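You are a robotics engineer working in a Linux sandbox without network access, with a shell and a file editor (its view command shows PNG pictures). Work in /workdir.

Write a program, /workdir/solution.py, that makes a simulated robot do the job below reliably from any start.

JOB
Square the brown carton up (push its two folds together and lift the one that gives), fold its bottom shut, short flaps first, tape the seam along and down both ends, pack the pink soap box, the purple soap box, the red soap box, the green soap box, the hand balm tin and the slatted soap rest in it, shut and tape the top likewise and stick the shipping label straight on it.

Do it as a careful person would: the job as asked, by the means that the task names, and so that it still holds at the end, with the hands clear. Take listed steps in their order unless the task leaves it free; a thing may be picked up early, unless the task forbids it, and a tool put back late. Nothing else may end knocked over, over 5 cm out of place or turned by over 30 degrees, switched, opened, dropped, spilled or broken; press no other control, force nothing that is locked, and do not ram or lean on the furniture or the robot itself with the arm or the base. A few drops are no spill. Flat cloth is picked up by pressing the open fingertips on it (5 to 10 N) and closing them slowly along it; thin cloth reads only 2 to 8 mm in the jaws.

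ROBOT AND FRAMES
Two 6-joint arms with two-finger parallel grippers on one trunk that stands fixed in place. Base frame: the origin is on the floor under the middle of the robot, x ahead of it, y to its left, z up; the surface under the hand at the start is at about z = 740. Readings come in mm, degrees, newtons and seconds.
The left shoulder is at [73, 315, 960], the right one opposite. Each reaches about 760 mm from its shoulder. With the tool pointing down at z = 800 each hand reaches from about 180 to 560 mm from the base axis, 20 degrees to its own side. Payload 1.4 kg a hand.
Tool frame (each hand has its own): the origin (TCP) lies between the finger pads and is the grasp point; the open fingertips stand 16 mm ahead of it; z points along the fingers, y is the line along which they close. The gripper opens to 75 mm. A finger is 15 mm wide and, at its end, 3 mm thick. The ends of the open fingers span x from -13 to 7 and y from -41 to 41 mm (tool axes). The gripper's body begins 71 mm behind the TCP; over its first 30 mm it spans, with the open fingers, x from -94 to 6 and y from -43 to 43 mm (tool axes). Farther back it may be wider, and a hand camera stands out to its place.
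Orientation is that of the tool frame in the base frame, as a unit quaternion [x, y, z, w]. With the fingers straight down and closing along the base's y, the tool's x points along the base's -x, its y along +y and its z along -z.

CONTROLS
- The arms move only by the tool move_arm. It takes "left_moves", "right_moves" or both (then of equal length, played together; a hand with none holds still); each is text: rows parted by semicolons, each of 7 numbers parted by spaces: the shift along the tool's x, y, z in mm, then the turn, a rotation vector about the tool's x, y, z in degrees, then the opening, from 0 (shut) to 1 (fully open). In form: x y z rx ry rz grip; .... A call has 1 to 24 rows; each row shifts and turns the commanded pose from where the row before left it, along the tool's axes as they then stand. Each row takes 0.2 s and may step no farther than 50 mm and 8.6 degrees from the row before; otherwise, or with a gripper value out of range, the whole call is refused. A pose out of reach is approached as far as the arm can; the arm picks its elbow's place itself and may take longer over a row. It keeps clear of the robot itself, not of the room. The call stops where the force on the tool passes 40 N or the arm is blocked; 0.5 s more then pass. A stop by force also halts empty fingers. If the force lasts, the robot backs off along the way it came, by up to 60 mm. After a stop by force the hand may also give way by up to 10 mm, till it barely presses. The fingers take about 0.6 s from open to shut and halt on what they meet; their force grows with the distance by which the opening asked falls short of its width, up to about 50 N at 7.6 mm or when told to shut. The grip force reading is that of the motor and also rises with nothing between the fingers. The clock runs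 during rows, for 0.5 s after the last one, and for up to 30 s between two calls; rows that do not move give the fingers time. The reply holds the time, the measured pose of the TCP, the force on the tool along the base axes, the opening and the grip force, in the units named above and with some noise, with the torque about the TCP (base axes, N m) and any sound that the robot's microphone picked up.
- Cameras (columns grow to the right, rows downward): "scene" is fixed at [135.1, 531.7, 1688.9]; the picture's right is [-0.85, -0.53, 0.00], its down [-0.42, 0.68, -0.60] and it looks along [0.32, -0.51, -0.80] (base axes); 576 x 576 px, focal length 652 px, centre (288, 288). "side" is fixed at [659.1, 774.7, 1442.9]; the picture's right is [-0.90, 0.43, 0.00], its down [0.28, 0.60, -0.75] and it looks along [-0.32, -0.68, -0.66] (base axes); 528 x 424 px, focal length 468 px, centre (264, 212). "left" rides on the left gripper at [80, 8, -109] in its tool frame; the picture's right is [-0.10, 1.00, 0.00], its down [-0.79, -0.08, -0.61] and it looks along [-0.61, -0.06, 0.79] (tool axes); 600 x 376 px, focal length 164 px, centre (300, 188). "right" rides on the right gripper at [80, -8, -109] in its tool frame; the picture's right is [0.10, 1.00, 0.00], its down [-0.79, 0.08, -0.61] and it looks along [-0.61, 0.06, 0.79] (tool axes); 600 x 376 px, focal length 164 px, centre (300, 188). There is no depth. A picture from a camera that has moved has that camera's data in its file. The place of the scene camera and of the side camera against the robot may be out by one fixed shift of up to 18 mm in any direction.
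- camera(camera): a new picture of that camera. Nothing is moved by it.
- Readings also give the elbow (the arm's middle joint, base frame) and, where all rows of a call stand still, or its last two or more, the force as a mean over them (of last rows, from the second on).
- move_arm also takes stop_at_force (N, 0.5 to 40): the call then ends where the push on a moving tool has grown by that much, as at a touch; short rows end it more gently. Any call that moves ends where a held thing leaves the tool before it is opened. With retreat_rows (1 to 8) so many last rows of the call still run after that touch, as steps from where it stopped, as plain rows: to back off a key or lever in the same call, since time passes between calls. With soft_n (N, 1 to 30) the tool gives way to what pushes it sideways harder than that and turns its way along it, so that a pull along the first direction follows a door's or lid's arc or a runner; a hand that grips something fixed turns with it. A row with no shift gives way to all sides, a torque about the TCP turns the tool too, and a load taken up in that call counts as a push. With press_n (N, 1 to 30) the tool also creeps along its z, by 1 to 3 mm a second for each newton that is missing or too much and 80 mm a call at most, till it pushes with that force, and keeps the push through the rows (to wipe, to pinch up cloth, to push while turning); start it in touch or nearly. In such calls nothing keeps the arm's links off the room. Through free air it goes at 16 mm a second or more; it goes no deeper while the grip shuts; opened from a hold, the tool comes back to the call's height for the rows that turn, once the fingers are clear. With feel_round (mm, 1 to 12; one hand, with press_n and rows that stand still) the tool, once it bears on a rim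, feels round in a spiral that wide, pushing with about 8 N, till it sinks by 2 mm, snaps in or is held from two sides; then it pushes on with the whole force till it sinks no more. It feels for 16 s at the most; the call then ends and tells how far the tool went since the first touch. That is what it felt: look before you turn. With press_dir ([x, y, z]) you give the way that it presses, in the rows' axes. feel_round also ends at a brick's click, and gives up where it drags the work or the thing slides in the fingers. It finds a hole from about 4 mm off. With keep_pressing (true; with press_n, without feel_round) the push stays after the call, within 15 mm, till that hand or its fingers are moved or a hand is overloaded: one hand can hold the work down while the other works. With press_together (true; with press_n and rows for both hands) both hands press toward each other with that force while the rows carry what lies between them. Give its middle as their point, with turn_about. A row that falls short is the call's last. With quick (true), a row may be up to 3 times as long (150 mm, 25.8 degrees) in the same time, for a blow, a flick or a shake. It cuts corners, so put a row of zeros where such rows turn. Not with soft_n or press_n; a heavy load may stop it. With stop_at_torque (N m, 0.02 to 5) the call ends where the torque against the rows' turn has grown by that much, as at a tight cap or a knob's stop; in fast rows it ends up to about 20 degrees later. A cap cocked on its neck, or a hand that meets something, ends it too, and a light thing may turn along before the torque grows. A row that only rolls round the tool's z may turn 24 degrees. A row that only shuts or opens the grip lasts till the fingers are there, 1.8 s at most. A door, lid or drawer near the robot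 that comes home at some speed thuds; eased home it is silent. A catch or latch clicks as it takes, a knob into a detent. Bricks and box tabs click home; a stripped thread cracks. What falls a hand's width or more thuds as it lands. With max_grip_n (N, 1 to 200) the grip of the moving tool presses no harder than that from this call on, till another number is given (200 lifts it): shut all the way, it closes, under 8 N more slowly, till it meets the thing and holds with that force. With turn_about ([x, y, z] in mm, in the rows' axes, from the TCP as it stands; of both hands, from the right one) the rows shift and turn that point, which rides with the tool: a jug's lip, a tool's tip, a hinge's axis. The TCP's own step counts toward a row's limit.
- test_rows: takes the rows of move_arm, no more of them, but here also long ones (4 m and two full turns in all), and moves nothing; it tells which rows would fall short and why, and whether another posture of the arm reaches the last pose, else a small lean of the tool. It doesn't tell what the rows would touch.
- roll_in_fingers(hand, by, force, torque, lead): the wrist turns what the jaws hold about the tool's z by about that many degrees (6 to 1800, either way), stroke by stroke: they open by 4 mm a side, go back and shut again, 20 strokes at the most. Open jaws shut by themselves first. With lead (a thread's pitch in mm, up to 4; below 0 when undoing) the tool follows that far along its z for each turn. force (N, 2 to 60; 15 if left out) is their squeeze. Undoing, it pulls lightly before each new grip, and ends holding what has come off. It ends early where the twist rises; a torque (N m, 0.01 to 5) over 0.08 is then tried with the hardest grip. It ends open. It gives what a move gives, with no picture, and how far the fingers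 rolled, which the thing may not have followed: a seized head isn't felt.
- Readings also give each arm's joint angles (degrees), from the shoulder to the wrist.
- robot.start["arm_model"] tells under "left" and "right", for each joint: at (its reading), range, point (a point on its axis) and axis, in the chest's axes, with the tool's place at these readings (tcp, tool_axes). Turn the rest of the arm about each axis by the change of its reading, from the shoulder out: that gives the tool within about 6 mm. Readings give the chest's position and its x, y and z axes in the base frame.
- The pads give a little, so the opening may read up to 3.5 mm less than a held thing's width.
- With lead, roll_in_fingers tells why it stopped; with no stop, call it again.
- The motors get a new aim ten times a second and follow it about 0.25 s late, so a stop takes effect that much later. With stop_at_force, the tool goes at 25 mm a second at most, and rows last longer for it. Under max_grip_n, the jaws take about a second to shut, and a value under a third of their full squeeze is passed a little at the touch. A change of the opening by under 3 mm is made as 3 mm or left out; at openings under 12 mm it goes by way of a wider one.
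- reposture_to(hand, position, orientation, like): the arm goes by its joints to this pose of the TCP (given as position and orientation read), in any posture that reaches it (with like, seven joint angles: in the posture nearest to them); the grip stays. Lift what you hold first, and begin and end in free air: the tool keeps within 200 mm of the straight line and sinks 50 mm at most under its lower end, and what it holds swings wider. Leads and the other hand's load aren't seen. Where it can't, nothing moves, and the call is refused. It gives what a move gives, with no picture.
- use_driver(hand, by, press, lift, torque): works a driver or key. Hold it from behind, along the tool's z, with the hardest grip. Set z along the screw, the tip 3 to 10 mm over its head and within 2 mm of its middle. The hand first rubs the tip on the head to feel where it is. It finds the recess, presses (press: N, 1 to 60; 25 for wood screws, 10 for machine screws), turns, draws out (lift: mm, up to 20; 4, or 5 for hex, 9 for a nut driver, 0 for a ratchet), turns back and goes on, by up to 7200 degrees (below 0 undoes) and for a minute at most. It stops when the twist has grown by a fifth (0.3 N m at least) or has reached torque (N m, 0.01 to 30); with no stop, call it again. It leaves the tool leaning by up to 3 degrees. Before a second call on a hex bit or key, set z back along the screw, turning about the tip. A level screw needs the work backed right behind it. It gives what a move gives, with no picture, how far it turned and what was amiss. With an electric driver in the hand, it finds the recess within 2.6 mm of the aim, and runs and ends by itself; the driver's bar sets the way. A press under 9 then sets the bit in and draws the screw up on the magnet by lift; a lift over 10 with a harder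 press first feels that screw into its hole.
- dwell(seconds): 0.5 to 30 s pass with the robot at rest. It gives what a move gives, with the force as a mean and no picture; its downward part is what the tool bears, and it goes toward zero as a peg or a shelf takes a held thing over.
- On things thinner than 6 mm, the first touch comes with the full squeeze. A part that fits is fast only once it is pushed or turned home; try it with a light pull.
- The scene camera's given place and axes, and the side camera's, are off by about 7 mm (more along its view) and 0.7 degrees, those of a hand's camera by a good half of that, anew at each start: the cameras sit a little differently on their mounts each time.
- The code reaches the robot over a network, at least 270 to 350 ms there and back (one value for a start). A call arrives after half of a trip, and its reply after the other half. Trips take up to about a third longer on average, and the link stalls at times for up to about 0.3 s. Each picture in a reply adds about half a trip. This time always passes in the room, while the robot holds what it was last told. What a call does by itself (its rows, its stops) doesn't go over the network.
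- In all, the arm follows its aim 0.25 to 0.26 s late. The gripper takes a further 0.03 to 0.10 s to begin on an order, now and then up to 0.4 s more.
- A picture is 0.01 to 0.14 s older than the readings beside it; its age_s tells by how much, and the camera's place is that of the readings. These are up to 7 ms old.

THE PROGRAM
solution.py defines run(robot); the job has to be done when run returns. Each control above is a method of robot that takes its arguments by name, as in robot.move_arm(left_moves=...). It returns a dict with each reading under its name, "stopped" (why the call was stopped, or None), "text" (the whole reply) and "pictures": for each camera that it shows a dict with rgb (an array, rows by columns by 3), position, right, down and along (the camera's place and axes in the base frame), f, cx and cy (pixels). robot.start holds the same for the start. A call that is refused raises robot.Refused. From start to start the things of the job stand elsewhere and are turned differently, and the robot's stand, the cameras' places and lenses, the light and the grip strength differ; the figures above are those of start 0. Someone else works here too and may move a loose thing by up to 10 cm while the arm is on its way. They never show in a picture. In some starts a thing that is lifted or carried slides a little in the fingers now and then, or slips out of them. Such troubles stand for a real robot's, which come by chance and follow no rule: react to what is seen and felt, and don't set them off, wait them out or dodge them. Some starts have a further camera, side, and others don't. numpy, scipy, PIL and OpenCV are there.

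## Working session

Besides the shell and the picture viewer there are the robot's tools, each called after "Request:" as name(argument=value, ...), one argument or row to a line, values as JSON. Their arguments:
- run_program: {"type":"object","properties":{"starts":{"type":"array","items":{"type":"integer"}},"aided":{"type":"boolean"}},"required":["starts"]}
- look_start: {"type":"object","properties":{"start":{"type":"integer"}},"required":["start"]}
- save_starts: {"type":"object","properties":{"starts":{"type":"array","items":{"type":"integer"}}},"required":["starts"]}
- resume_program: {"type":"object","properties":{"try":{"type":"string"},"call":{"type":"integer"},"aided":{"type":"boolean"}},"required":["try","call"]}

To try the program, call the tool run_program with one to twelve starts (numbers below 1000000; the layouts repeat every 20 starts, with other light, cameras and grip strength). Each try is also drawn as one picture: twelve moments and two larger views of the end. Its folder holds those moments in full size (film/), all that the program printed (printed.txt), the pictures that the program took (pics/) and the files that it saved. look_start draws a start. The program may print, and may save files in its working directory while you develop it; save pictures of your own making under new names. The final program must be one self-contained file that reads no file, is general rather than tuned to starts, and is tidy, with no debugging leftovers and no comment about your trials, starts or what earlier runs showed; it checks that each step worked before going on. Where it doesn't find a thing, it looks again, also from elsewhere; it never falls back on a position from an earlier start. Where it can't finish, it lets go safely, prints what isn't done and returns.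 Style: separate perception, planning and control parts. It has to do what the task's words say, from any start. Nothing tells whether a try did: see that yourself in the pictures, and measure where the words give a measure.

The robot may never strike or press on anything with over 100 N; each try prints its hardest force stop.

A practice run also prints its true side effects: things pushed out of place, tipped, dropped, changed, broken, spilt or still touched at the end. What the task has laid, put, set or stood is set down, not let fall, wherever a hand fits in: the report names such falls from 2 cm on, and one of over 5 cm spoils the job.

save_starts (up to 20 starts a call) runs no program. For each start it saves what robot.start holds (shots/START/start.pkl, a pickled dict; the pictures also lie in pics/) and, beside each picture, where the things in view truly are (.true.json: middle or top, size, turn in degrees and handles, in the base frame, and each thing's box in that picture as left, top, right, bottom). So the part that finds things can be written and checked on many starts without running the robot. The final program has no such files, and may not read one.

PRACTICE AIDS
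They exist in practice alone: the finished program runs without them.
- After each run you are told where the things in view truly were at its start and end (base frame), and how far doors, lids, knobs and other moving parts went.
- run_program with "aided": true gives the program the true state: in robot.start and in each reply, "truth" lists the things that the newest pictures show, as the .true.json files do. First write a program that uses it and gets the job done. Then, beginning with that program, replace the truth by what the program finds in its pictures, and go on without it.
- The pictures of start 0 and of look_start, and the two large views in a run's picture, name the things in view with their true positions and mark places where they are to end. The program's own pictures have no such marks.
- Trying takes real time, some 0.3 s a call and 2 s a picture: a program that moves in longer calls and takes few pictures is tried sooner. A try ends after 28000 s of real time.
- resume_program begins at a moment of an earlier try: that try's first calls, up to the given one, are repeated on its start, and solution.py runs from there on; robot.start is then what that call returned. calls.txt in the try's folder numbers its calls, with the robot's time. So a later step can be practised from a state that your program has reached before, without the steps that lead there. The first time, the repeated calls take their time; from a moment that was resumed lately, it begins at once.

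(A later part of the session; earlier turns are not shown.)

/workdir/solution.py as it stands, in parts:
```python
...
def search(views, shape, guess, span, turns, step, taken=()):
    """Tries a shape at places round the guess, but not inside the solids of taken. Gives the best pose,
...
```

Request:
run_program(
  starts=[51,54,44,45,55,66,76,61],
  aided=true,
)

```text
start 51: the program ran to its end; ended at 621 s after 297 calls; force stops 0; side effects: none; picture: runs/084_start51/film.png
truly, at the start (base frame, mm): brown carton middle [448.0, 121.0, 742.0], turned -101.0 degrees; pink soap box middle [396.0, 411.0, 766.0], turned -92.0 degrees; brown carton inside top [404.0, 129.0, 823.0], turned -101.0 degrees; purple soap box middle [388.0, 321.0, 766.0], turned -94.0 degrees; red soap box middle [508.0, 401.0, 766.0], turned -96.0 degrees; green soap box middle [500.0, 311.0, 766.0], turned -98.0 degrees; hand balm tin middle [608.0, 394.0, 763.0], turned -95.0 degrees; slatted soap rest middle [616.0, 301.0, 760.0], turned -5.0 degrees; shipping label middle [589.0, -420.0, 826.0], turned -83.0 degrees; brown carton back bottom flap middle [327.0, -18.0, 751.0], turned to 0.0 degrees (shut 90.0, open 0.0); brown carton back wall middle [416.0, -36.0, 751.0], turned to 178.0 degrees (shut 90.0, open 0.0); brown carton front bottom flap middle [359.0, 139.0, 742.0], turned to 0.0 degrees (shut 90.0, open 0.0); brown carton left bottom flap middle [369.0, 168.0, 748.0], turned to 0.0 degrees (shut 90.0, open 0.0); brown carton back top flap middle [506.0, -54.0, 751.0], turned to 0.0 degrees (shut 90.0, open 0.0); brown carton left wall middle [454.0, 150.0, 748.0], turned to 2.0 degrees (shut 90.0, open 0.0); brown carton front top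 flap middle [538.0, 102.0, 742.0], turned to 0.0 degrees (shut 90.0, open 0.0)
truly, at the end (base frame, mm): brown carton middle [387.0, -112.0, 871.0], turned -30.0 degrees; pink soap box middle [396.0, 411.0, 766.0], turned -92.0 degrees; brown carton inside top [428.0, -41.0, 916.0], turned -30.0 degrees; purple soap box middle [388.0, 321.0, 766.0], turned -94.0 degrees; red soap box middle [508.0, 401.0, 766.0], turned -96.0 degrees; green soap box middle [500.0, 311.0, 766.0], turned -98.0 degrees; hand balm tin middle [608.0, 394.0, 763.0], turned -95.0 degrees; slatted soap rest middle [616.0, 301.0, 760.0], turned -5.0 degrees; shipping label middle [589.0, -420.0, 826.0], turned -83.0 degrees; brown carton front bottom flap middle [403.0, -84.0, 947.0], turned to 52.3 degrees (shut 90.0, open 0.0); order board middle [504.0, 356.0, 745.0], turned -95.0 degrees; brown carton front top flap middle [387.0, -112.0, 780.0], turned to -0.2 degrees (shut 90.0, open 0.0); brown carton right bottom flap middle [493.0, -77.0, 917.0], turned to 92.3 degrees (shut 90.0, open 0.0); brown carton left bottom flap middle [368.0, -9.0, 918.0], turned to 90.4 degrees (shut 90.0, open 0.0); red tape gun middle [535.0, -289.0, 780.0], turned 8.0 degrees; brown carton left wall middle [333.0, 13.0, 871.0], turned to 87.6 degrees (shut 90.0, open 0.0)
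truly, parts that move: brown carton back bottom flap turns from 90 (shut) to 0 (open) degrees: 0 at the start, -9.3 to 90.3 on the way, 53.1 at the end; brown carton back wall turns from 90 (shut) to 0 (open) degrees: 178 at the start, 45 to 178 on the way, 92.4 at the end; brown carton front bottom flap turns from 90 (shut) to 0 (open) degrees: 0 at the start, -3.4 to 89.4 on the way, 52.3 at the end; brown carton left bottom flap turns from 90 (shut) to 0 (open) degrees: 0 at the start, 0 to 152.3 on the way, 90.4 at the end; brown carton back top flap turns from 90 (shut) to 0 (open) degrees: 0 at the start, 0 to 2 on the way, 1.3 at the end; brown carton left wall turns from 90 (shut) to 0 (open) degrees: 2 at the start, 2 to 135 on the way, 87.6 at the end; brown carton front top flap turns from 90 (shut) to 0 (open) degrees: 0 at the start, -1.1 to 1.3 on the way, -0.2 at the end; brown carton right bottom flap turns from 90 (shut) to 0 (open) degrees: -0 at the start, -0 to 155.5 on the way, 92.3 at the end
tape seam: the gun can't be made out in the fingers
tape seam: the gun can't be made out in the fingers
tape seam: the gun can't be made out in the fingers
tape seam: the gun can't be made out in the fingers

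start 54: the program ran to its end; ended at 709 s after 362 calls; force stops 0; side effects: none; picture: runs/084_start54/film.png
truly, at the start (base frame, mm): brown carton middle [303.0, 6.0, 742.0], turned -93.0 degrees; pink soap box middle [346.0, 417.0, 766.0], turned -175.0 degrees; brown carton inside top [258.0, 8.0, 823.0], turned -93.0 degrees; purple soap box middle [256.0, 414.0, 766.0], turned -177.0 degrees; red soap box middle [349.0, 304.0, 766.0], turned -179.0 degrees; green soap box middle [259.0, 301.0, 766.0], turned 179.0 degrees; hand balm tin middle [354.0, 204.0, 763.0], turned -178.0 degrees; slatted soap rest middle [262.0, 186.0, 760.0], turned -88.0 degrees; shipping label middle [373.0, -521.0, 826.0], turned -101.0 degrees; brown carton left wall middle [304.0, 36.0, 748.0], turned to 2.0 degrees (shut 90.0, open 0.0); brown carton left bottom flap middle [217.0, 40.0, 748.0], turned to 0.0 degrees (shut 90.0, open 0.0); brown carton front bottom flap middle [212.0, 11.0, 742.0], turned to 0.0 degrees (shut 90.0, open 0.0); brown carton left top flap middle [392.0, 31.0, 748.0], turned to 0.0 degrees (shut 90.0, open 0.0); brown carton front top flap middle [394.0, 1.0, 742.0], turned to 0.0 degrees (shut 90.0, open 0.0); brown carton back wall middle [294.0, -154.0, 751.0], turned to 178.0 degrees (shut 90.0, open 0.0); brown carton back bottom flap middle [203.0, -149.0, 751.0], turned to 0.0 degrees (shut 90.0, open 0.0)
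truly, at the end (base frame, mm): brown carton middle [394.0, -91.0, 871.0], turned -16.0 degrees; pink soap box middle [346.0, 417.0, 766.0], turned -175.0 degrees; brown carton inside top [416.0, -12.0, 916.0], turned -16.0 degrees; purple soap box middle [256.0, 414.0, 766.0], turned -177.0 degrees; red soap box middle [349.0, 304.0, 766.0], turned -179.0 degrees; green soap box middle [259.0, 301.0, 766.0], turned 179.0 degrees; hand balm tin middle [354.0, 204.0, 763.0], turned -178.0 degrees; slatted soap rest middle [262.0, 186.0, 760.0], turned -88.0 degrees; shipping label middle [373.0, -521.0, 826.0], turned -101.0 degrees; red tape gun middle [367.0, -380.0, 780.0], turned -9.0 degrees; order board middle [304.0, 303.0, 745.0], turned -178.0 degrees; packing tool board middle [350.0, -454.0, 745.0], turned -101.0 degrees; label feeder middle [398.0, -526.0, 788.0], turned -101.0 degrees; brown carton front bottom flap middle [405.0, -52.0, 922.0], turned to 90.2 degrees (shut 90.0, open 0.0); brown carton back wall middle [444.0, 65.0, 871.0], turned to 92.4 degrees (shut 90.0, open 0.0); brown carton left bottom flap middle [350.0, 4.0, 917.0], turned to 91.4 degrees (shut 90.0, open 0.0)
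truly, parts that move: brown carton left wall turns from 90 (shut) to 0 (open) degrees: 2 at the start, 2 to 135 on the way, 87.6 at the end; brown carton left bottom flap turns from 90 (shut) to 0 (open) degrees: 0 at the start, 0 to 153.8 on the way, 91.4 at the end; brown carton front bottom flap turns from 90 (shut) to 0 (open) degrees: 0 at the start, -2.4 to 90.3 on the way, 90.2 at the end; brown carton left top flap turns from 90 (shut) to 0 (open) degrees: 0 at the start, 0 to 3.5 on the way, 1 at the end; brown carton front top flap turns from 90 (shut) to 0 (open) degrees: 0 at the start, 0 to 1.6 on the way, 0.5 at the end; brown carton back wall turns from 90 (shut) to 0 (open) degrees: 178 at the start, 45 to 178 on the way, 92.4 at the end; brown carton back bottom flap turns from 90 (shut) to 0 (open) degrees: 0 at the start, -13.8 to 90.4 on the way, 90.3 at the end; brown carton back top flap turns from 90 (shut) to 0 (open) degrees: 0 at the start, -0.3 to 3.5 on the way, 0.6 at the end
turn on end: the carton didn't turn with the fingers
turn on end: the carton didn't turn with the fingers
turn on end: the carton didn't turn with the fingers
turn on end: the carton didn't turn with the fingers

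start 44: the program ran to its end; ended at 1435 s after 707 calls; force stops 1, the hardest at 40 N; side effects: none; picture: runs/084_start44/film.png
truly, at the start (base frame, mm): brown carton middle [372.0, 150.0, 742.0], turned -90.0 degrees; pink soap box middle [503.0, 585.0, 766.0], turned -159.0 degrees; brown carton inside top [327.0, 150.0, 823.0], turned -90.0 degrees; purple soap box middle [418.0, 558.0, 766.0], turned -161.0 degrees; red soap box middle [538.0, 478.0, 766.0], turned -163.0 degrees; green soap box middle [452.0, 450.0, 766.0], turned -165.0 degrees; hand balm tin middle [570.0, 383.0, 763.0], turned -162.0 degrees; slatted soap rest middle [488.0, 340.0, 760.0], turned -72.0 degrees; shipping label middle [450.0, -354.0, 826.0], turned -90.0 degrees; brown carton back bottom flap middle [281.0, -10.0, 751.0], turned to 0.0 degrees (shut 90.0, open 0.0); brown carton back wall middle [372.0, -10.0, 751.0], turned to 178.0 degrees (shut 90.0, open 0.0); brown carton front bottom flap middle [281.0, 150.0, 742.0], turned to 0.0 degrees (shut 90.0, open 0.0); brown carton left bottom flap middle [285.0, 180.0, 748.0], turned to 0.0 degrees (shut 90.0, open 0.0); brown carton left wall middle [372.0, 180.0, 748.0], turned to 2.0 degrees (shut 90.0, open 0.0); brown carton back top flap middle [463.0, -10.0, 751.0], turned to 0.0 degrees (shut 90.0, open 0.0); brown carton front top flap middle [463.0, 150.0, 742.0], turned to 0.0 degrees (shut 90.0, open 0.0)
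truly, at the end (base frame, mm): brown carton middle [484.0, -79.0, 792.0], turned 171.0 degrees; pink soap box middle [548.0, 0.0, 763.0], turned 80.0 degrees; purple soap box middle [453.0, 6.0, 763.0], turned -102.0 degrees; red soap box middle [549.0, -3.0, 794.0], turned -101.0 degrees; hand balm tin middle [552.0, -3.0, 821.0], turned -162.0 degrees; slatted soap rest middle [453.0, 6.0, 819.0], turned 169.0 degrees; shipping label middle [450.0, -354.0, 826.0], turned -90.0 degrees; label feeder middle [476.0, -354.0, 788.0], turned -90.0 degrees; packing tool board middle [416.0, -292.0, 745.0], turned -90.0 degrees; red tape gun middle [413.0, -219.0, 780.0], turned 0.0 degrees; order board middle [495.0, 464.0, 745.0], turned -162.0 degrees; brown carton right top flap middle [427.0, 13.0, 839.0], turned to 90.0 degrees (shut 90.0, open 0.0); brown carton right wall middle [387.0, 20.0, 792.0], turned to 89.9 degrees (shut 90.0, open 0.0); brown carton back top flap middle [504.0, 42.0, 843.0], turned to 90.3 degrees (shut 90.0, open 0.0); brown carton front top flap middle [491.0, -39.0, 843.0], turned to 90.3 degrees (shut 90.0, open 0.0); brown carton back wall middle [511.0, 82.0, 792.0], turned to 90.1 degrees (shut 90.0, open 0.0)
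truly, parts that move: brown carton back bottom flap turns from 90 (shut) to 0 (open) degrees: 0 at the start, -13.8 to 90.4 on the way, 90 at the end; brown carton back wall turns from 90 (shut) to 0 (open) degrees: 178 at the start, 45 to 178 on the way, 90.1 at the end; brown carton front bottom flap turns from 90 (shut) to 0 (open) degrees: 0 at the start, -2.1 to 90.3 on the way, 90 at the end; brown carton left bottom flap turns from 90 (shut) to 0 (open) degrees: 0 at the start, 0 to 151.5 on the way, 89.7 at the end; brown carton left wall turns from 90 (shut) to 0 (open) degrees: 2 at the start, 2 to 135 on the way, 89.9 at the end; brown carton back top flap turns from 90 (shut) to 0 (open) degrees: 0 at the start, -0.4 to 90.3 on the way, 90.3 at the end; brown carton front top flap turns from 90 (shut) to 0 (open) degrees: 0 at the start, -7.6 to 90.3 on the way, 90.3 at the end; brown carton right wall turns from 90 (shut) to 0 (open) degrees: 2 at the start, 2 to 135 on the way, 89.9 at the end
turn on end: the carton didn't turn with the fingers
pack the pink soap box: the pink soap box has been moved
pack the green soap box: the green soap box has been moved
tape seam: the tape didn't go on in one strip
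tape seam: the tape didn't go on in one strip
tape seam: the right hand can't reach that far
tape seam: a move ended early (stopped in row 5 (right hand): the force on the tool passed its limit at 40 N (the readings are from after the stop); the commanded pose is now the measured one)

start 45: the program ran to its end; ended at 726 s after 379 calls; force stops 0; side effects: pk pink was dropped, not set down; pink soap box was let fall 14 cm into its place; picture: runs/084_start45/film.png
truly, at the start (base frame, mm): brown carton middle [372.0, 100.0, 742.0], turned -90.0 degrees; pink soap box middle [402.0, 293.0, 766.0], turned 6.0 degrees; brown carton inside top [327.0, 100.0, 823.0], turned -90.0 degrees; purple soap box middle [492.0, 297.0, 766.0], turned 4.0 degrees; red soap box middle [397.0, 406.0, 766.0], turned 2.0 degrees; green soap box middle [487.0, 410.0, 766.0], turned 0.0 degrees; hand balm tin middle [391.0, 506.0, 763.0], turned 3.0 degrees; slatted soap rest middle [482.0, 526.0, 760.0], turned 93.0 degrees; shipping label middle [440.0, -424.0, 826.0], turned -100.0 degrees; brown carton back bottom flap middle [281.0, -60.0, 751.0], turned to 0.0 degrees (shut 90.0, open 0.0); brown carton back wall middle [372.0, -60.0, 751.0], turned to 178.0 degrees (shut 90.0, open 0.0); brown carton front bottom flap middle [281.0, 100.0, 742.0], turned to 0.0 degrees (shut 90.0, open 0.0); brown carton left bottom flap middle [285.0, 130.0, 748.0], turned to 0.0 degrees (shut 90.0, open 0.0); brown carton left wall middle [372.0, 130.0, 748.0], turned to 2.0 degrees (shut 90.0, open 0.0); brown carton back top flap middle [463.0, -60.0, 751.0], turned to 0.0 degrees (shut 90.0, open 0.0); brown carton front top flap middle [463.0, 100.0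, 742.0], turned to 0.0 degrees (shut 90.0, open 0.0)
truly, at the end (base frame, mm): brown carton middle [319.0, 57.0, 792.0], turned 60.0 degrees; pink soap box middle [430.0, 273.0, 778.0], turned -60.0 degrees; purple soap box middle [492.0, 296.0, 766.0], turned 3.0 degrees; red soap box middle [397.0, 406.0, 766.0], turned 2.0 degrees; green soap box middle [487.0, 410.0, 766.0], turned 0.0 degrees; hand balm tin middle [391.0, 506.0, 763.0], turned 3.0 degrees; slatted soap rest middle [482.0, 526.0, 760.0], turned 93.0 degrees; shipping label middle [440.0, -424.0, 826.0], turned -100.0 degrees; red tape gun middle [427.0, -281.0, 780.0], turned -10.0 degrees; packing tool board middle [416.0, -357.0, 745.0], turned -100.0 degrees; label feeder middle [466.0, -428.0, 788.0], turned -100.0 degrees; brown carton left top flap middle [337.0, -78.0, 880.0], turned to 1.1 degrees (shut 90.0, open 0.0); brown carton right top flap middle [446.0, 115.0, 880.0], turned to 1.1 degrees (shut 90.0, open 0.0); order board middle [442.0, 408.0, 745.0], turned 3.0 degrees; brown carton front top flap middle [319.0, 57.0, 884.0], turned to 0.4 degrees (shut 90.0, open 0.0); brown carton left wall middle [336.0, -78.0, 792.0], turned to 87.6 degrees (shut 90.0, open 0.0)
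truly, parts that move: brown carton back bottom flap turns from 90 (shut) to 0 (open) degrees: 0 at the start, -19.8 to 90.4 on the way, 90.3 at the end; brown carton back wall turns from 90 (shut) to 0 (open) degrees: 178 at the start, 45 to 178 on the way, 92.4 at the end; brown carton front bottom flap turns from 90 (shut) to 0 (open) degrees: 0 at the start, -2.6 to 90.3 on the way, 90.2 at the end; brown carton left bottom flap turns from 90 (shut) to 0 (open) degrees: 0 at the start, 0 to 152.5 on the way, 90 at the end; brown carton left wall turns from 90 (shut) to 0 (open) degrees: 2 at the start, 2 to 135 on the way, 87.6 at the end; brown carton back top flap turns from 90 (shut) to 0 (open) degrees: 0 at the start, -0.3 to 2.7 on the way, 0.6 at the end; brown carton front top flap turns from 90 (shut) to 0 (open) degrees: 0 at the start, -0.6 to 1.3 on the way, 0.4 at the end; brown carton right wall turns from 90 (shut) to 0 (open) degrees: 2 at the start, 2 to 135 on the way, 87.6 at the end
turn on end: the carton didn't turn with the fingers
pack the pink soap box: a move ended early (stopped in row 10 (left hand): the held thing left the tool; the commanded pose is now the measured one)
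pack the pink soap box: the pink soap box slipped away
pack the pink soap box: the pink soap box is out of reach
pack the pink soap box: the pink soap box can't be found

start 55: the program ran to its end; ended at 955 s after 473 calls; force stops 0; side effects: none; picture: runs/084_start55/film.png
truly, at the start (base frame, mm): brown carton middle [405.0, 62.0, 742.0], turned -89.0 degrees; pink soap box middle [498.0, 246.0, 766.0], turned 12.0 degrees; brown carton inside top [360.0, 62.0, 823.0], turned -89.0 degrees; purple soap box middle [587.0, 260.0, 766.0], turned 10.0 degrees; red soap box middle [480.0, 358.0, 766.0], turned 8.0 degrees; green soap box middle [569.0, 372.0, 766.0], turned 6.0 degrees; hand balm tin middle [463.0, 457.0, 763.0], turned 9.0 degrees; slatted soap rest middle [551.0, 486.0, 760.0], turned 99.0 degrees; shipping label middle [489.0, -464.0, 826.0], turned -101.0 degrees; brown carton back bottom flap middle [315.0, -98.0, 751.0], turned to 0.0 degrees (shut 90.0, open 0.0); brown carton front bottom flap middle [314.0, 62.0, 742.0], turned to 0.0 degrees (shut 90.0, open 0.0); brown carton left bottom flap middle [317.0, 92.0, 748.0], turned to 0.0 degrees (shut 90.0, open 0.0); brown carton back wall middle [406.0, -97.0, 751.0], turned to 178.0 degrees (shut 90.0, open 0.0); brown carton left wall middle [405.0, 93.0, 748.0], turned to 2.0 degrees (shut 90.0, open 0.0); brown carton back top flap middle [498.0, -97.0, 751.0], turned to 0.0 degrees (shut 90.0, open 0.0); brown carton front top flap middle [496.0, 63.0, 742.0], turned to 0.0 degrees (shut 90.0, open 0.0)
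truly, at the end (base frame, mm): brown carton middle [285.0, 50.0, 792.0], turned 60.0 degrees; pink soap box middle [330.0, -26.0, 763.0], turned -29.0 degrees; purple soap box middle [377.0, 52.0, 763.0], turned 150.0 degrees; red soap box middle [331.0, -27.0, 794.0], turned -30.0 degrees; green soap box middle [377.0, 54.0, 794.0], turned -29.0 degrees; hand balm tin middle [325.0, -39.0, 821.0], turned -105.0 degrees; slatted soap rest middle [549.0, 486.0, 760.0], turned 100.0 degrees; shipping label middle [489.0, -464.0, 826.0], turned -101.0 degrees; brown carton left top flap middle [302.0, -84.0, 880.0], turned to 1.1 degrees (shut 90.0, open 0.0); brown carton right top flap middle [413.0, 109.0, 880.0], turned to 0.3 degrees (shut 90.0, open 0.0); red tape gun middle [474.0, -324.0, 780.0], turned -10.0 degrees; brown carton front top flap middle [284.0, 50.0, 884.0], turned to -0.2 degrees (shut 90.0, open 0.0); packing tool board middle [466.0, -396.0, 745.0], turned -101.0 degrees; label feeder middle [514.0, -468.0, 788.0], turned -101.0 degrees; brown carton left wall middle [301.0, -85.0, 792.0], turned to 87.6 degrees (shut 90.0, open 0.0); brown carton right wall middle [413.0, 109.0, 792.0], turned to 87.6 degrees (shut 90.0, open 0.0)
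truly, parts that move: brown carton back bottom flap turns from 90 (shut) to 0 (open) degrees: 0 at the start, -13.6 to 90.4 on the way, 90.2 at the end; brown carton front bottom flap turns from 90 (shut) to 0 (open) degrees: 0 at the start, -0.5 to 90.4 on the way, 90.2 at the end; brown carton left bottom flap turns from 90 (shut) to 0 (open) degrees: 0 at the start, 0 to 155.6 on the way, 89.9 at the end; brown carton back wall turns from 90 (shut) to 0 (open) degrees: 178 at the start, 45 to 178 on the way, 92.4 at the end; brown carton left wall turns from 90 (shut) to 0 (open) degrees: 2 at the start, 2 to 135 on the way, 87.6 at the end; brown carton back top flap turns from 90 (shut) to 0 (open) degrees: 0 at the start, -0.6 to 2.5 on the way, 0.3 at the end; brown carton front top flap turns from 90 (shut) to 0 (open) degrees: 0 at the start, -0.3 to 2 on the way, -0.2 at the end; brown carton right wall turns from 90 (shut) to 0 (open) degrees: 2 at the start, 2 to 135 on the way, 87.6 at the end
turn on end: the carton didn't turn with the fingers
pack the slatted soap rest: a move ended early (stopped in row 3 (left hand): the held thing left the tool; the commanded pose is now the measured one)
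pack the slatted soap rest: the slatted soap rest slipped away
pack the slatted soap rest: the slatted soap rest can't be found
pack the slatted soap rest: the slatted soap rest can't be found

start 66: the program ran to its end; ended at 746 s after 380 calls; force stops 0; side effects: none; picture: runs/084_start66/film.png
truly, at the start (base frame, mm): pink soap box middle [261.0, 390.0, 766.0], turned -102.0 degrees; brown carton inside top [271.0, 63.0, 823.0], turned -87.0 degrees; purple soap box middle [238.0, 303.0, 766.0], turned -104.0 degrees; red soap box middle [370.0, 361.0, 766.0], turned -106.0 degrees; green soap box middle [347.0, 274.0, 766.0], turned -108.0 degrees; hand balm tin middle [467.0, 338.0, 763.0], turned -105.0 degrees; slatted soap rest middle [459.0, 245.0, 760.0], turned -15.0 degrees; shipping label middle [429.0, -464.0, 826.0], turned -72.0 degrees; brown carton left bottom flap middle [227.0, 90.0, 748.0], turned to 0.0 degrees (shut 90.0, open 0.0); brown carton front bottom flap middle [225.0, 60.0, 742.0], turned to 0.0 degrees (shut 90.0, open 0.0); brown carton left wall middle [314.0, 95.0, 748.0], turned to 2.0 degrees (shut 90.0, open 0.0); brown carton back bottom flap middle [234.0, -99.0, 751.0], turned to 0.0 degrees (shut 90.0, open 0.0); brown carton back wall middle [325.0, -94.0, 751.0], turned to 178.0 degrees (shut 90.0, open 0.0); brown carton left top flap middle [402.0, 100.0, 748.0], turned to 0.0 degrees (shut 90.0, open 0.0); brown carton front top flap middle [407.0, 70.0, 742.0], turned to 0.0 degrees (shut 90.0, open 0.0); order board middle [359.0, 318.0, 745.0], turned -105.0 degrees
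truly, at the end (base frame, mm): brown carton middle [303.0, 54.0, 792.0], turned 60.0 degrees; pink soap box middle [261.0, 390.0, 766.0], turned -102.0 degrees; purple soap box middle [238.0, 303.0, 766.0], turned -104.0 degrees; red soap box middle [370.0, 361.0, 766.0], turned -106.0 degrees; green soap box middle [347.0, 274.0, 766.0], turned -108.0 degrees; hand balm tin middle [467.0, 338.0, 763.0], turned -105.0 degrees; slatted soap rest middle [459.0, 245.0, 760.0], turned -15.0 degrees; shipping label middle [429.0, -464.0, 826.0], turned -72.0 degrees; red tape gun middle [357.0, -344.0, 780.0], turned 19.0 degrees; order board middle [359.0, 318.0, 745.0], turned -105.0 degrees; packing tool board middle [377.0, -416.0, 745.0], turned -72.0 degrees; label feeder middle [454.0, -457.0, 788.0], turned -72.0 degrees; brown carton left top flap middle [320.0, -80.0, 880.0], turned to 1.1 degrees (shut 90.0, open 0.0); brown carton right top flap middle [431.0, 112.0, 880.0], turned to 0.3 degrees (shut 90.0, open 0.0); brown carton front top flap middle [303.0, 54.0, 884.0], turned to 0.0 degrees (shut 90.0, open 0.0); brown carton left wall middle [319.0, -81.0, 792.0], turned to 87.6 degrees (shut 90.0, open 0.0)
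truly, parts that move: brown carton left bottom flap turns from 90 (shut) to 0 (open) degrees: 0 at the start, 0 to 155.7 on the way, 90 at the end; brown carton front bottom flap turns from 90 (shut) to 0 (open) degrees: 0 at the start, -0.8 to 90.4 on the way, 90.3 at the end; brown carton left wall turns from 90 (shut) to 0 (open) degrees: 2 at the start, 2 to 135 on the way, 87.6 at the end; brown carton back bottom flap turns from 90 (shut) to 0 (open) degrees: 0 at the start, -9.7 to 90.4 on the way, 90.3 at the end; brown carton back wall turns from 90 (shut) to 0 (open) degrees: 178 at the start, 45 to 178 on the way, 92.4 at the end; brown carton left top flap turns from 90 (shut) to 0 (open) degrees: 0 at the start, 0 to 4.1 on the way, 1.1 at the end; brown carton front top flap turns from 90 (shut) to 0 (open) degrees: 0 at the start, -0.3 to 1.7 on the way, 0 at the end; brown carton back top flap turns from 90 (shut) to 0 (open) degrees: 0 at the start, -0.5 to 0.3 on the way, 0.1 at the end
pack the pink soap box: the pink soap box has been moved
pack the pink soap box: the pink soap box has been moved
pack the pink soap box: the pink soap box has been moved
pack the pink soap box: the pink soap box has been moved

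start 76: the program ran to its end; ended at 702 s after 361 calls; force stops 0; side effects: none; picture: runs/084_start76/film.png
truly, at the start (base frame, mm): brown carton middle [315.0, 25.0, 742.0], turned -93.0 degrees; pink soap box middle [281.0, 357.0, 766.0], turned -102.0 degrees; brown carton inside top [271.0, 27.0, 823.0], turned -93.0 degrees; purple soap box middle [258.0, 270.0, 766.0], turned -104.0 degrees; red soap box middle [390.0, 328.0, 766.0], turned -106.0 degrees; green soap box middle [367.0, 241.0, 766.0], turned -108.0 degrees; hand balm tin middle [487.0, 304.0, 763.0], turned -105.0 degrees; slatted soap rest middle [478.0, 211.0, 760.0], turned -15.0 degrees; shipping label middle [374.0, -492.0, 826.0], turned -97.0 degrees; brown carton front bottom flap middle [224.0, 29.0, 742.0], turned to 0.0 degrees (shut 90.0, open 0.0); order board middle [378.0, 284.0, 745.0], turned -105.0 degrees; brown carton left bottom flap middle [229.0, 59.0, 748.0], turned to 0.0 degrees (shut 90.0, open 0.0); brown carton left wall middle [317.0, 55.0, 748.0], turned to 2.0 degrees (shut 90.0, open 0.0); brown carton back bottom flap middle [216.0, -131.0, 751.0], turned to 0.0 degrees (shut 90.0, open 0.0); brown carton back wall middle [307.0, -135.0, 751.0], turned to 178.0 degrees (shut 90.0, open 0.0); brown carton left top flap middle [404.0, 50.0, 748.0], turned to 0.0 degrees (shut 90.0, open 0.0)
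truly, at the end (base frame, mm): brown carton middle [373.0, -73.0, 871.0], turned -17.0 degrees; pink soap box middle [281.0, 357.0, 766.0], turned -102.0 degrees; brown carton inside top [396.0, 6.0, 916.0], turned -17.0 degrees; purple soap box middle [258.0, 270.0, 766.0], turned -104.0 degrees; red soap box middle [390.0, 328.0, 766.0], turned -106.0 degrees; green soap box middle [367.0, 241.0, 766.0], turned -108.0 degrees; hand balm tin middle [487.0, 304.0, 763.0], turned -105.0 degrees; slatted soap rest middle [478.0, 211.0, 760.0], turned -15.0 degrees; shipping label middle [374.0, -492.0, 826.0], turned -97.0 degrees; red tape gun middle [358.0, -351.0, 780.0], turned -7.0 degrees; packing tool board middle [348.0, -426.0, 745.0], turned -97.0 degrees; order board middle [378.0, 284.0, 745.0], turned -105.0 degrees; label feeder middle [400.0, -495.0, 788.0], turned -97.0 degrees; brown carton back wall middle [426.0, 82.0, 871.0], turned to 92.4 degrees (shut 90.0, open 0.0); brown carton front bottom flap middle [384.0, -34.0, 922.0], turned to 90.2 degrees (shut 90.0, open 0.0); brown carton left bottom flap middle [331.0, 24.0, 918.0], turned to 90.9 degrees (shut 90.0, open 0.0)
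truly, parts that move: brown carton front bottom flap turns from 90 (shut) to 0 (open) degrees: 0 at the start, -1.7 to 90.3 on the way, 90.2 at the end; brown carton left bottom flap turns from 90 (shut) to 0 (open) degrees: 0 at the start, 0 to 153.3 on the way, 90.9 at the end; brown carton left wall turns from 90 (shut) to 0 (open) degrees: 2 at the start, 2 to 135 on the way, 87.6 at the end; brown carton back bottom flap turns from 90 (shut) to 0 (open) degrees: 0 at the start, -14.3 to 90.4 on the way, 90.3 at the end; brown carton back wall turns from 90 (shut) to 0 (open) degrees: 178 at the start, 45 to 178 on the way, 92.4 at the end; brown carton left top flap turns from 90 (shut) to 0 (open) degrees: 0 at the start, 0 to 4.2 on the way, 1.1 at the end; brown carton front top flap turns from 90 (shut) to 0 (open) degrees: 0 at the start, -0.2 to 1.2 on the way, 0.1 at the end; brown carton back top flap turns from 90 (shut) to 0 (open) degrees: 0 at the start, -0.4 to 1.9 on the way, 1.2 at the end
turn on end: the carton didn't turn with the fingers
turn on end: the carton didn't turn with the fingers
turn on end: the carton didn't turn with the fingers
turn on end: the carton didn't turn with the fingers

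start 61: the program ran to its end; ended at 730 s after 369 calls; force stops 0; side effects: none; picture: runs/084_start61/film.png
truly, at the start (base frame, mm): brown carton middle [395.0, 35.0, 742.0], turned -87.0 degrees; pink soap box middle [390.0, 321.0, 766.0], turned -88.0 degrees; brown carton inside top [351.0, 33.0, 823.0], turned -87.0 degrees; purple soap box middle [389.0, 231.0, 766.0], turned -90.0 degrees; red soap box middle [503.0, 320.0, 766.0], turned -92.0 degrees; green soap box middle [502.0, 230.0, 766.0], turned -94.0 degrees; hand balm tin middle [603.0, 321.0, 763.0], turned -91.0 degrees; slatted soap rest middle [618.0, 229.0, 760.0], turned -1.0 degrees; shipping label middle [536.0, -460.0, 826.0], turned -87.0 degrees; brown carton front bottom flap middle [304.0, 30.0, 742.0], turned to 0.0 degrees (shut 90.0, open 0.0); brown carton back bottom flap middle [312.0, -129.0, 751.0], turned to 0.0 degrees (shut 90.0, open 0.0); brown carton left bottom flap middle [307.0, 61.0, 748.0], turned to 0.0 degrees (shut 90.0, open 0.0); brown carton back wall middle [403.0, -125.0, 751.0], turned to 178.0 degrees (shut 90.0, open 0.0); brown carton left wall middle [394.0, 65.0, 748.0], turned to 2.0 degrees (shut 90.0, open 0.0); brown carton front top flap middle [487.0, 39.0, 742.0], turned to 0.0 degrees (shut 90.0, open 0.0); brown carton back top flap middle [494.0, -121.0, 751.0], turned to 0.0 degrees (shut 90.0, open 0.0)
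truly, at the end (base frame, mm): brown carton middle [372.0, -75.0, 871.0], turned -17.0 degrees; pink soap box middle [390.0, 321.0, 766.0], turned -88.0 degrees; brown carton inside top [396.0, 4.0, 916.0], turned -17.0 degrees; purple soap box middle [389.0, 231.0, 766.0], turned -90.0 degrees; red soap box middle [503.0, 320.0, 766.0], turned -92.0 degrees; green soap box middle [502.0, 230.0, 766.0], turned -94.0 degrees; hand balm tin middle [603.0, 321.0, 763.0], turned -91.0 degrees; slatted soap rest middle [618.0, 229.0, 760.0], turned -1.0 degrees; shipping label middle [536.0, -460.0, 826.0], turned -87.0 degrees; red tape gun middle [490.0, -326.0, 780.0], turned 3.0 degrees; brown carton back wall middle [425.0, 80.0, 871.0], turned to 92.4 degrees (shut 90.0, open 0.0); brown carton front bottom flap middle [384.0, -36.0, 922.0], turned to 90.2 degrees (shut 90.0, open 0.0); brown carton left bottom flap middle [330.0, 22.0, 917.0], turned to 91.1 degrees (shut 90.0, open 0.0); brown carton back bottom flap middle [414.0, 41.0, 922.0], turned to 90.3 degrees (shut 90.0, open 0.0); brown carton left wall middle [292.0, 35.0, 871.0], turned to 87.6 degrees (shut 90.0, open 0.0); packing tool board middle [498.0, -400.0, 745.0], turned -87.0 degrees
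truly, parts that move: brown carton front bottom flap turns from 90 (shut) to 0 (open) degrees: 0 at the start, -3 to 90.3 on the way, 90.2 at the end; brown carton back bottom flap turns from 90 (shut) to 0 (open) degrees: 0 at the start, -9.2 to 90.4 on the way, 90.3 at the end; brown carton left bottom flap turns from 90 (shut) to 0 (open) degrees: 0 at the start, 0 to 153.4 on the way, 91.1 at the end; brown carton back wall turns from 90 (shut) to 0 (open) degrees: 178 at the start, 45 to 178 on the way, 92.4 at the end; brown carton left wall turns from 90 (shut) to 0 (open) degrees: 2 at the start, 2 to 135 on the way, 87.6 at the end; brown carton front top flap turns from 90 (shut) to 0 (open) degrees: 0 at the start, -0.5 to 1.5 on the way, 0.4 at the end; brown carton back top flap turns from 90 (shut) to 0 (open) degrees: 0 at the start, -0.3 to 1.8 on the way, -0.1 at the end; brown carton right wall turns from 90 (shut) to 0 (open) degrees: 2 at the start, 2 to 135 on the way, 87.6 at the end
fetch gun: a move ended early (stopped in row 7 (right hand): the held thing left the tool; the commanded pose is now the measured one)
turn on end: the carton didn't turn with the fingers
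turn on end: the carton didn't turn with the fingers
turn on end: the carton didn't turn with the fingers
turn on end: the carton didn't turn with the fingers
```

```bash
cd /workdir; for s in 76 61 54 66 55; do ./lg 84 $s "== 9 " | grep -v TEXT | grep -E "####|turning|clamped|turned|!!|==" | head -12 | cut -c1-130; done
```

```text
#### 084_start76
== 9 turn_on_end [256] t=502.0 real 656
 turning place (400,0,75.0)
 clamped [82.4 -4.6 127.1] [-81.6 4.4 123.8]
 [263] TRUE clamped (408,-85,62.1) z132 up[-57 -0.1 -0.5] flaps 90 90 ? 91 shear 87.6
 turned [84 -4.3 137.3] [-82.2 0.5 138 ]
 [266] TRUE turned (399,5,70.1) z141 up[-56.8 4.5 1.2] flaps 90 90 ? 91 shear None
!! [273] Trouble("the carton didn't turn with the fingers") ['turn_on_end:2213']
 turning place (400,0,75.0)
 clamped [83.1 -5.2 125.8] [-81.7 5.2 123.9]
 [287] TRUE clamped (399,5,69.1) z133 up[-57 0.1 -1.2] flaps 90 90 ? 91 shear 87.6
 turned [84.5 -5.1 138.9] [-82.1 -0.1 137.2]
#### 084_start61
== 9 turn_on_end [264] t=522.5 real 664
 turning place (400,0,75.0)
 clamped [83.3 -5.5 128 ] [-82.1 3.9 125.9]
 [271] TRUE clamped (438,-40,58.7) z132 up[-57 0.1 -0.2] flaps 90 90 ? 91 shear 87.6
 turned [84.1 -3.7 140.2] [-83.1 -0.7 140.7]
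 [274] TRUE turned (400,4,70.7) z142 up[-56.9 3.6 1.5] flaps 90 90 93 91 shear None
!! [281] Trouble("the carton didn't turn with the fingers") ['turn_on_end:2213']
 turning place (400,0,75.0)
 clamped [83.1 -4.6 126.9] [-82.7 4.9 125.6]
 [295] TRUE clamped (404,6,70.9) z132 up[-57 -0 -0.4] flaps 90 90 93 91 shear None
 turned [84.1 -4.6 140.2] [-83.2 -0.8 140.7]
#### 084_start54
== 9 turn_on_end [257] t=502.1 real 636
 turning place (415,-15,75.0)
 clamped [81.5 -3.5 127.4] [-80.2 4.4 122.7]
 [264] TRUE clamped (421,-69,63.5) z131 up[-57 -0 0.1] flaps 90 90 ? 92 shear 87.6
 turned [83 -4 138.7] [-80.5 -0.9 135.5]
 [267] TRUE turned (418,-13,71.2) z142 up[-56.8 4.7 1.9] flaps 90 90 ? 92 shear 87.6
!! [274] Trouble("the carton didn't turn with the fingers") ['turn_on_end:2213']
 turning place (415,-15,75.0)
 clamped [81.1 -4.4 128.9] [-81.4 4.6 122.8]
 [288] TRUE clamped (420,-13,71.4) z131 up[-57 -0 0.1] flaps 90 90 ? 92 shear 87.6
 turned [82.7 -4.2 140 ] [-80.9 -1 136.2]
#### 084_start66
== 9 turn_on_end [255] t=494.0 real 648
 turning place (400,0,75.0)
 clamped [84.4 -4.7 129.1] [-81.6 3.8 119.2]
 [262] TRUE clamped (407,-81,64.5) z132 up[-57 -0 -0.1] flaps 90 90 92 92 shear None
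 turned [87.2 -2.3 133.9] [-79.7 -2.4 136.7]
 [265] TRUE turned (405,5,75.2) z147 up[4 56.8 -1.2] shear None
== 10 turn_top_up [273] t=525.3 real 685
 turning place (400,0,75.0)
 clamped [85.6 -3.9 118.8] [-80.9 3 114.4]
 [280] TRUE clamped (413,7,76.3) z116 up[0.1 57 -0.7] shear 87.6
 turned [86.1 -2.8 92.2] [-81.2 -1.8 90.1]
#### 084_start55
== 9 turn_on_end [246] t=492.0 real 645
 turning place (400,0,75.0)
 clamped [82.4 -4.9 126.1] [-82.5 5.2 120.6]
 [253] TRUE clamped (403,-87,63.8) z132 up[-57 0.2 -0.2] flaps 90 90 93 92 shear 87.6
 turned [84.3 -4.4 135.8] [-82.4 -1.1 134.9]
 [256] TRUE turned (400,4,71.1) z141 up[-56.8 4.4 1.1] flaps 90 90 93 92 shear None
!! [263] Trouble("the carton didn't turn with the fingers") ['turn_on_end:2213']
 turning place (400,0,75.0)
 clamped [83.2 -5.5 126.4] [-82.1 4.3 120.8]
 [277] TRUE clamped (404,3,71.6) z132 up[-57 0.1 0 ] flaps 90 90 93 92 shear 87.6
 turned [86.8 -2.6 134.8] [-80.6 -1.8 141.3]
```

```bash
cd /workdir && ls runs/080_start55 | grep -v -E "^(v0|s0|ck_)" ; python3 - <<'E'
import re,glob
def get(p,n):
    s=open(p).read(); m=re.search(r'^def '+n+r'\(.*?(?=\n\n\n)',s,re.S|re.M); return m.group(0)
import difflib
a=glob.glob('runs/080_start55/solution.py')
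if a:
  for n in ('clamping','quarter_turn','roll_over','turn_on_end'):
    print('\n'.join(l for l in difflib.unified_diff(get(a[0],n).split('\n'),get('solution.py',n).split('\n'),lineterm='',n=0)))
E
for s in 40 42 44 45 47 51 54 55 56 57; do ./lg 80 $s "== 9 " | grep -E "####|clamped|turned" | head -5 | cut -c1-78 | tr '\n' ' ' | sed 's/TRUE//g; s/flaps[^[]*//g'; echo; done
```

```text
calls.txt
film
film.png
log.txt
pics
printed.txt
rec.pkl
solution.py


--- 
+++ 
@@ -5 +5 @@
-    cell.carton_may_be = [becomes(goal @ Pose(-offset[1] * Y))]
+    turned, unturned = becomes(goal @ Pose(-offset[1] * Y)), cell.carton.at(goal @ Pose(-offset[0] * Y))
@@ -9,0 +10 @@
+    cell.carton_may_be = [turned, unturned]
@@ -21,2 +22,4 @@
-    cell.set_standing(cell.carton_may_be[0])
-    cell.look_at_carton()
+    cell.set_standing(turned)
+    cell.look_at_carton(unturned)
+    if type(cell.carton) is not type(turned):
+        raise Trouble("the carton didn't turn with the fingers")

#### 080_start40  clamped [87.4 -6.7 126.5] [-81.6 3 120.4]  [254]  clamped (302,101,71.6) z132 up[-57 0.2 0 ] [88.9 0.2 131.9] [-77.8 -2.2 138.1]  [257]  turned (405,7,75.0) z142 up[8.6 56.4 0.1] shear 87.6 
#### 080_start42  clamped [82.6 -6 128.9] [-81.5 3.8 125.5]  [240]  clamped (421,-23,62.7) z131 up[-57 -0 0.1] [87 -3.5 136.4] [-78.3 -2 139.2]  [243]  turned (405,21,74.4) z149 up[-0 57 -1.3] shear None 
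#### 080_start44  clamped [82.9 -4.3 127.2] [-82.2 1.7 123 ]  [245]  clamped (420,2,63.2) z132 up[-57 0.1 -0.3] [86.9 -1.8 133.8] [-79.2 -2.3 137.9]  [248]  turned (422,4,75.3) z148 up[-0.8 57 -0.7] shear 87.6 
#### 080_start45  clamped [84.9 -6 128.2] [-81.4 0.2 123.4]  [294]  clamped (399,-9,60.4) z132 up[-57 0 -0.1] [89 -3.6 135.6] [-78.1 -3.6 139 ]  [297]  turned (408,6,74.6) z151 up[0.8 57 -1.5] shear None 
#### 080_start47  clamped [84.3 -5.6 127.7] [-81.9 4.1 124 ]  [251]  clamped (423,-25,63.5) z133 up[-57 -0.5 -0.2] [86.5 -0.4 134.3] [-80.7 -2.1 141.4]  [254]  turned (404,4,74.6) z144 up[6.6 56.6 -1 ] shear 87.6 
#### 080_start51  clamped [83.3 -8.4 127.3] [-81.7 3.5 120 ]  [239]  clamped (421,-27,62.8) z132 up[-57 0 -0.6] [84.1 -9.1 141.2] [-81.9 -1.8 135.2]  [242]  turned (401,19,70.7) z145 up[-56.6 6.7 1.4] 
#### 080_start54  clamped [81.9 -4.4 127 ] [-79.8 4.5 126.3]  [254]  clamped (428,-25,65.9) z132 up[-57 0.2 -0.2] [83.2 -5.4 140.1] [-80.5 -0.7 139 ]  [257]  turned (416,-11,70.6) z143 up[-56.7 5.5 1.6] 
#### 080_start55  clamped [82.3 -3.2 127.2] [-82.5 2.9 120.6]  [242]  clamped (420,-27,63.4) z132 up[-57 0.1 0.1] [87 -1.3 133.3] [-80.1 -2.1 137.3]  [245]  turned (404,5,74.6) z143 up[6.2 56.7 -0.9] LBF=93 shear 87.6 
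#### 080_start56  clamped [80.9 -4.5 128.2] [-80.9 2.9 121.6]  [250]  clamped (422,-26,63.5) z132 up[-57 0.1 0.2] [86.2 -1.9 136.2] [-78.2 -3.6 137.6]  [253]  turned (407,5,74.2) z148 up[0.5 57 -0.5] shear 87.6 
#### 080_start57  clamped [77.1 -4.4 129.8] [-84.5 4.2 122.1]  [250]  clamped (420,-28,64.2) z132 up[-57 0 0.4] [82 -2.1 136.3] [-81.6 -0.3 139 ]  [253]  turned (403,0,74.6) z145 up[-6.8 56.6 -1.2] LBF=93 shear 87.6 
```

```bash
cd /workdir && ls runs/084_start76/s*.jpg | sed -n '/clamped\|turned/p' | head -4; ls runs/084_start66/s*.jpg | sed -n '/clamped\|turned/p' | head -2; python3 - <<'E'
import cv2,glob,numpy as np
fs=[f for f in sorted(glob.glob('runs/084_start76/s*.jpg')) if 'clamped' in f or 'turned' in f][:2]+[f for f in sorted(glob.glob('runs/084_start66/s*.jpg')) if 'clamped' in f or 'turned' in f][:2]
ims=[cv2.resize(cv2.imread(f)[130:430,130:430],None,fx=2,fy=2,interpolation=cv2.INTER_CUBIC) for f in fs]
cv2.imwrite('tmp/a.png',np.vstack([np.hstack(ims[:2]),np.hstack(ims[2:])]))
E
```

```text
runs/084_start76/s0263_clamped.jpg
runs/084_start76/s0266_turned.jpg
runs/084_start76/s0287_clamped.jpg
runs/084_start76/s0290_turned.jpg
runs/084_start66/s0262_clamped.jpg
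runs/084_start66/s0265_turned.jpg
```

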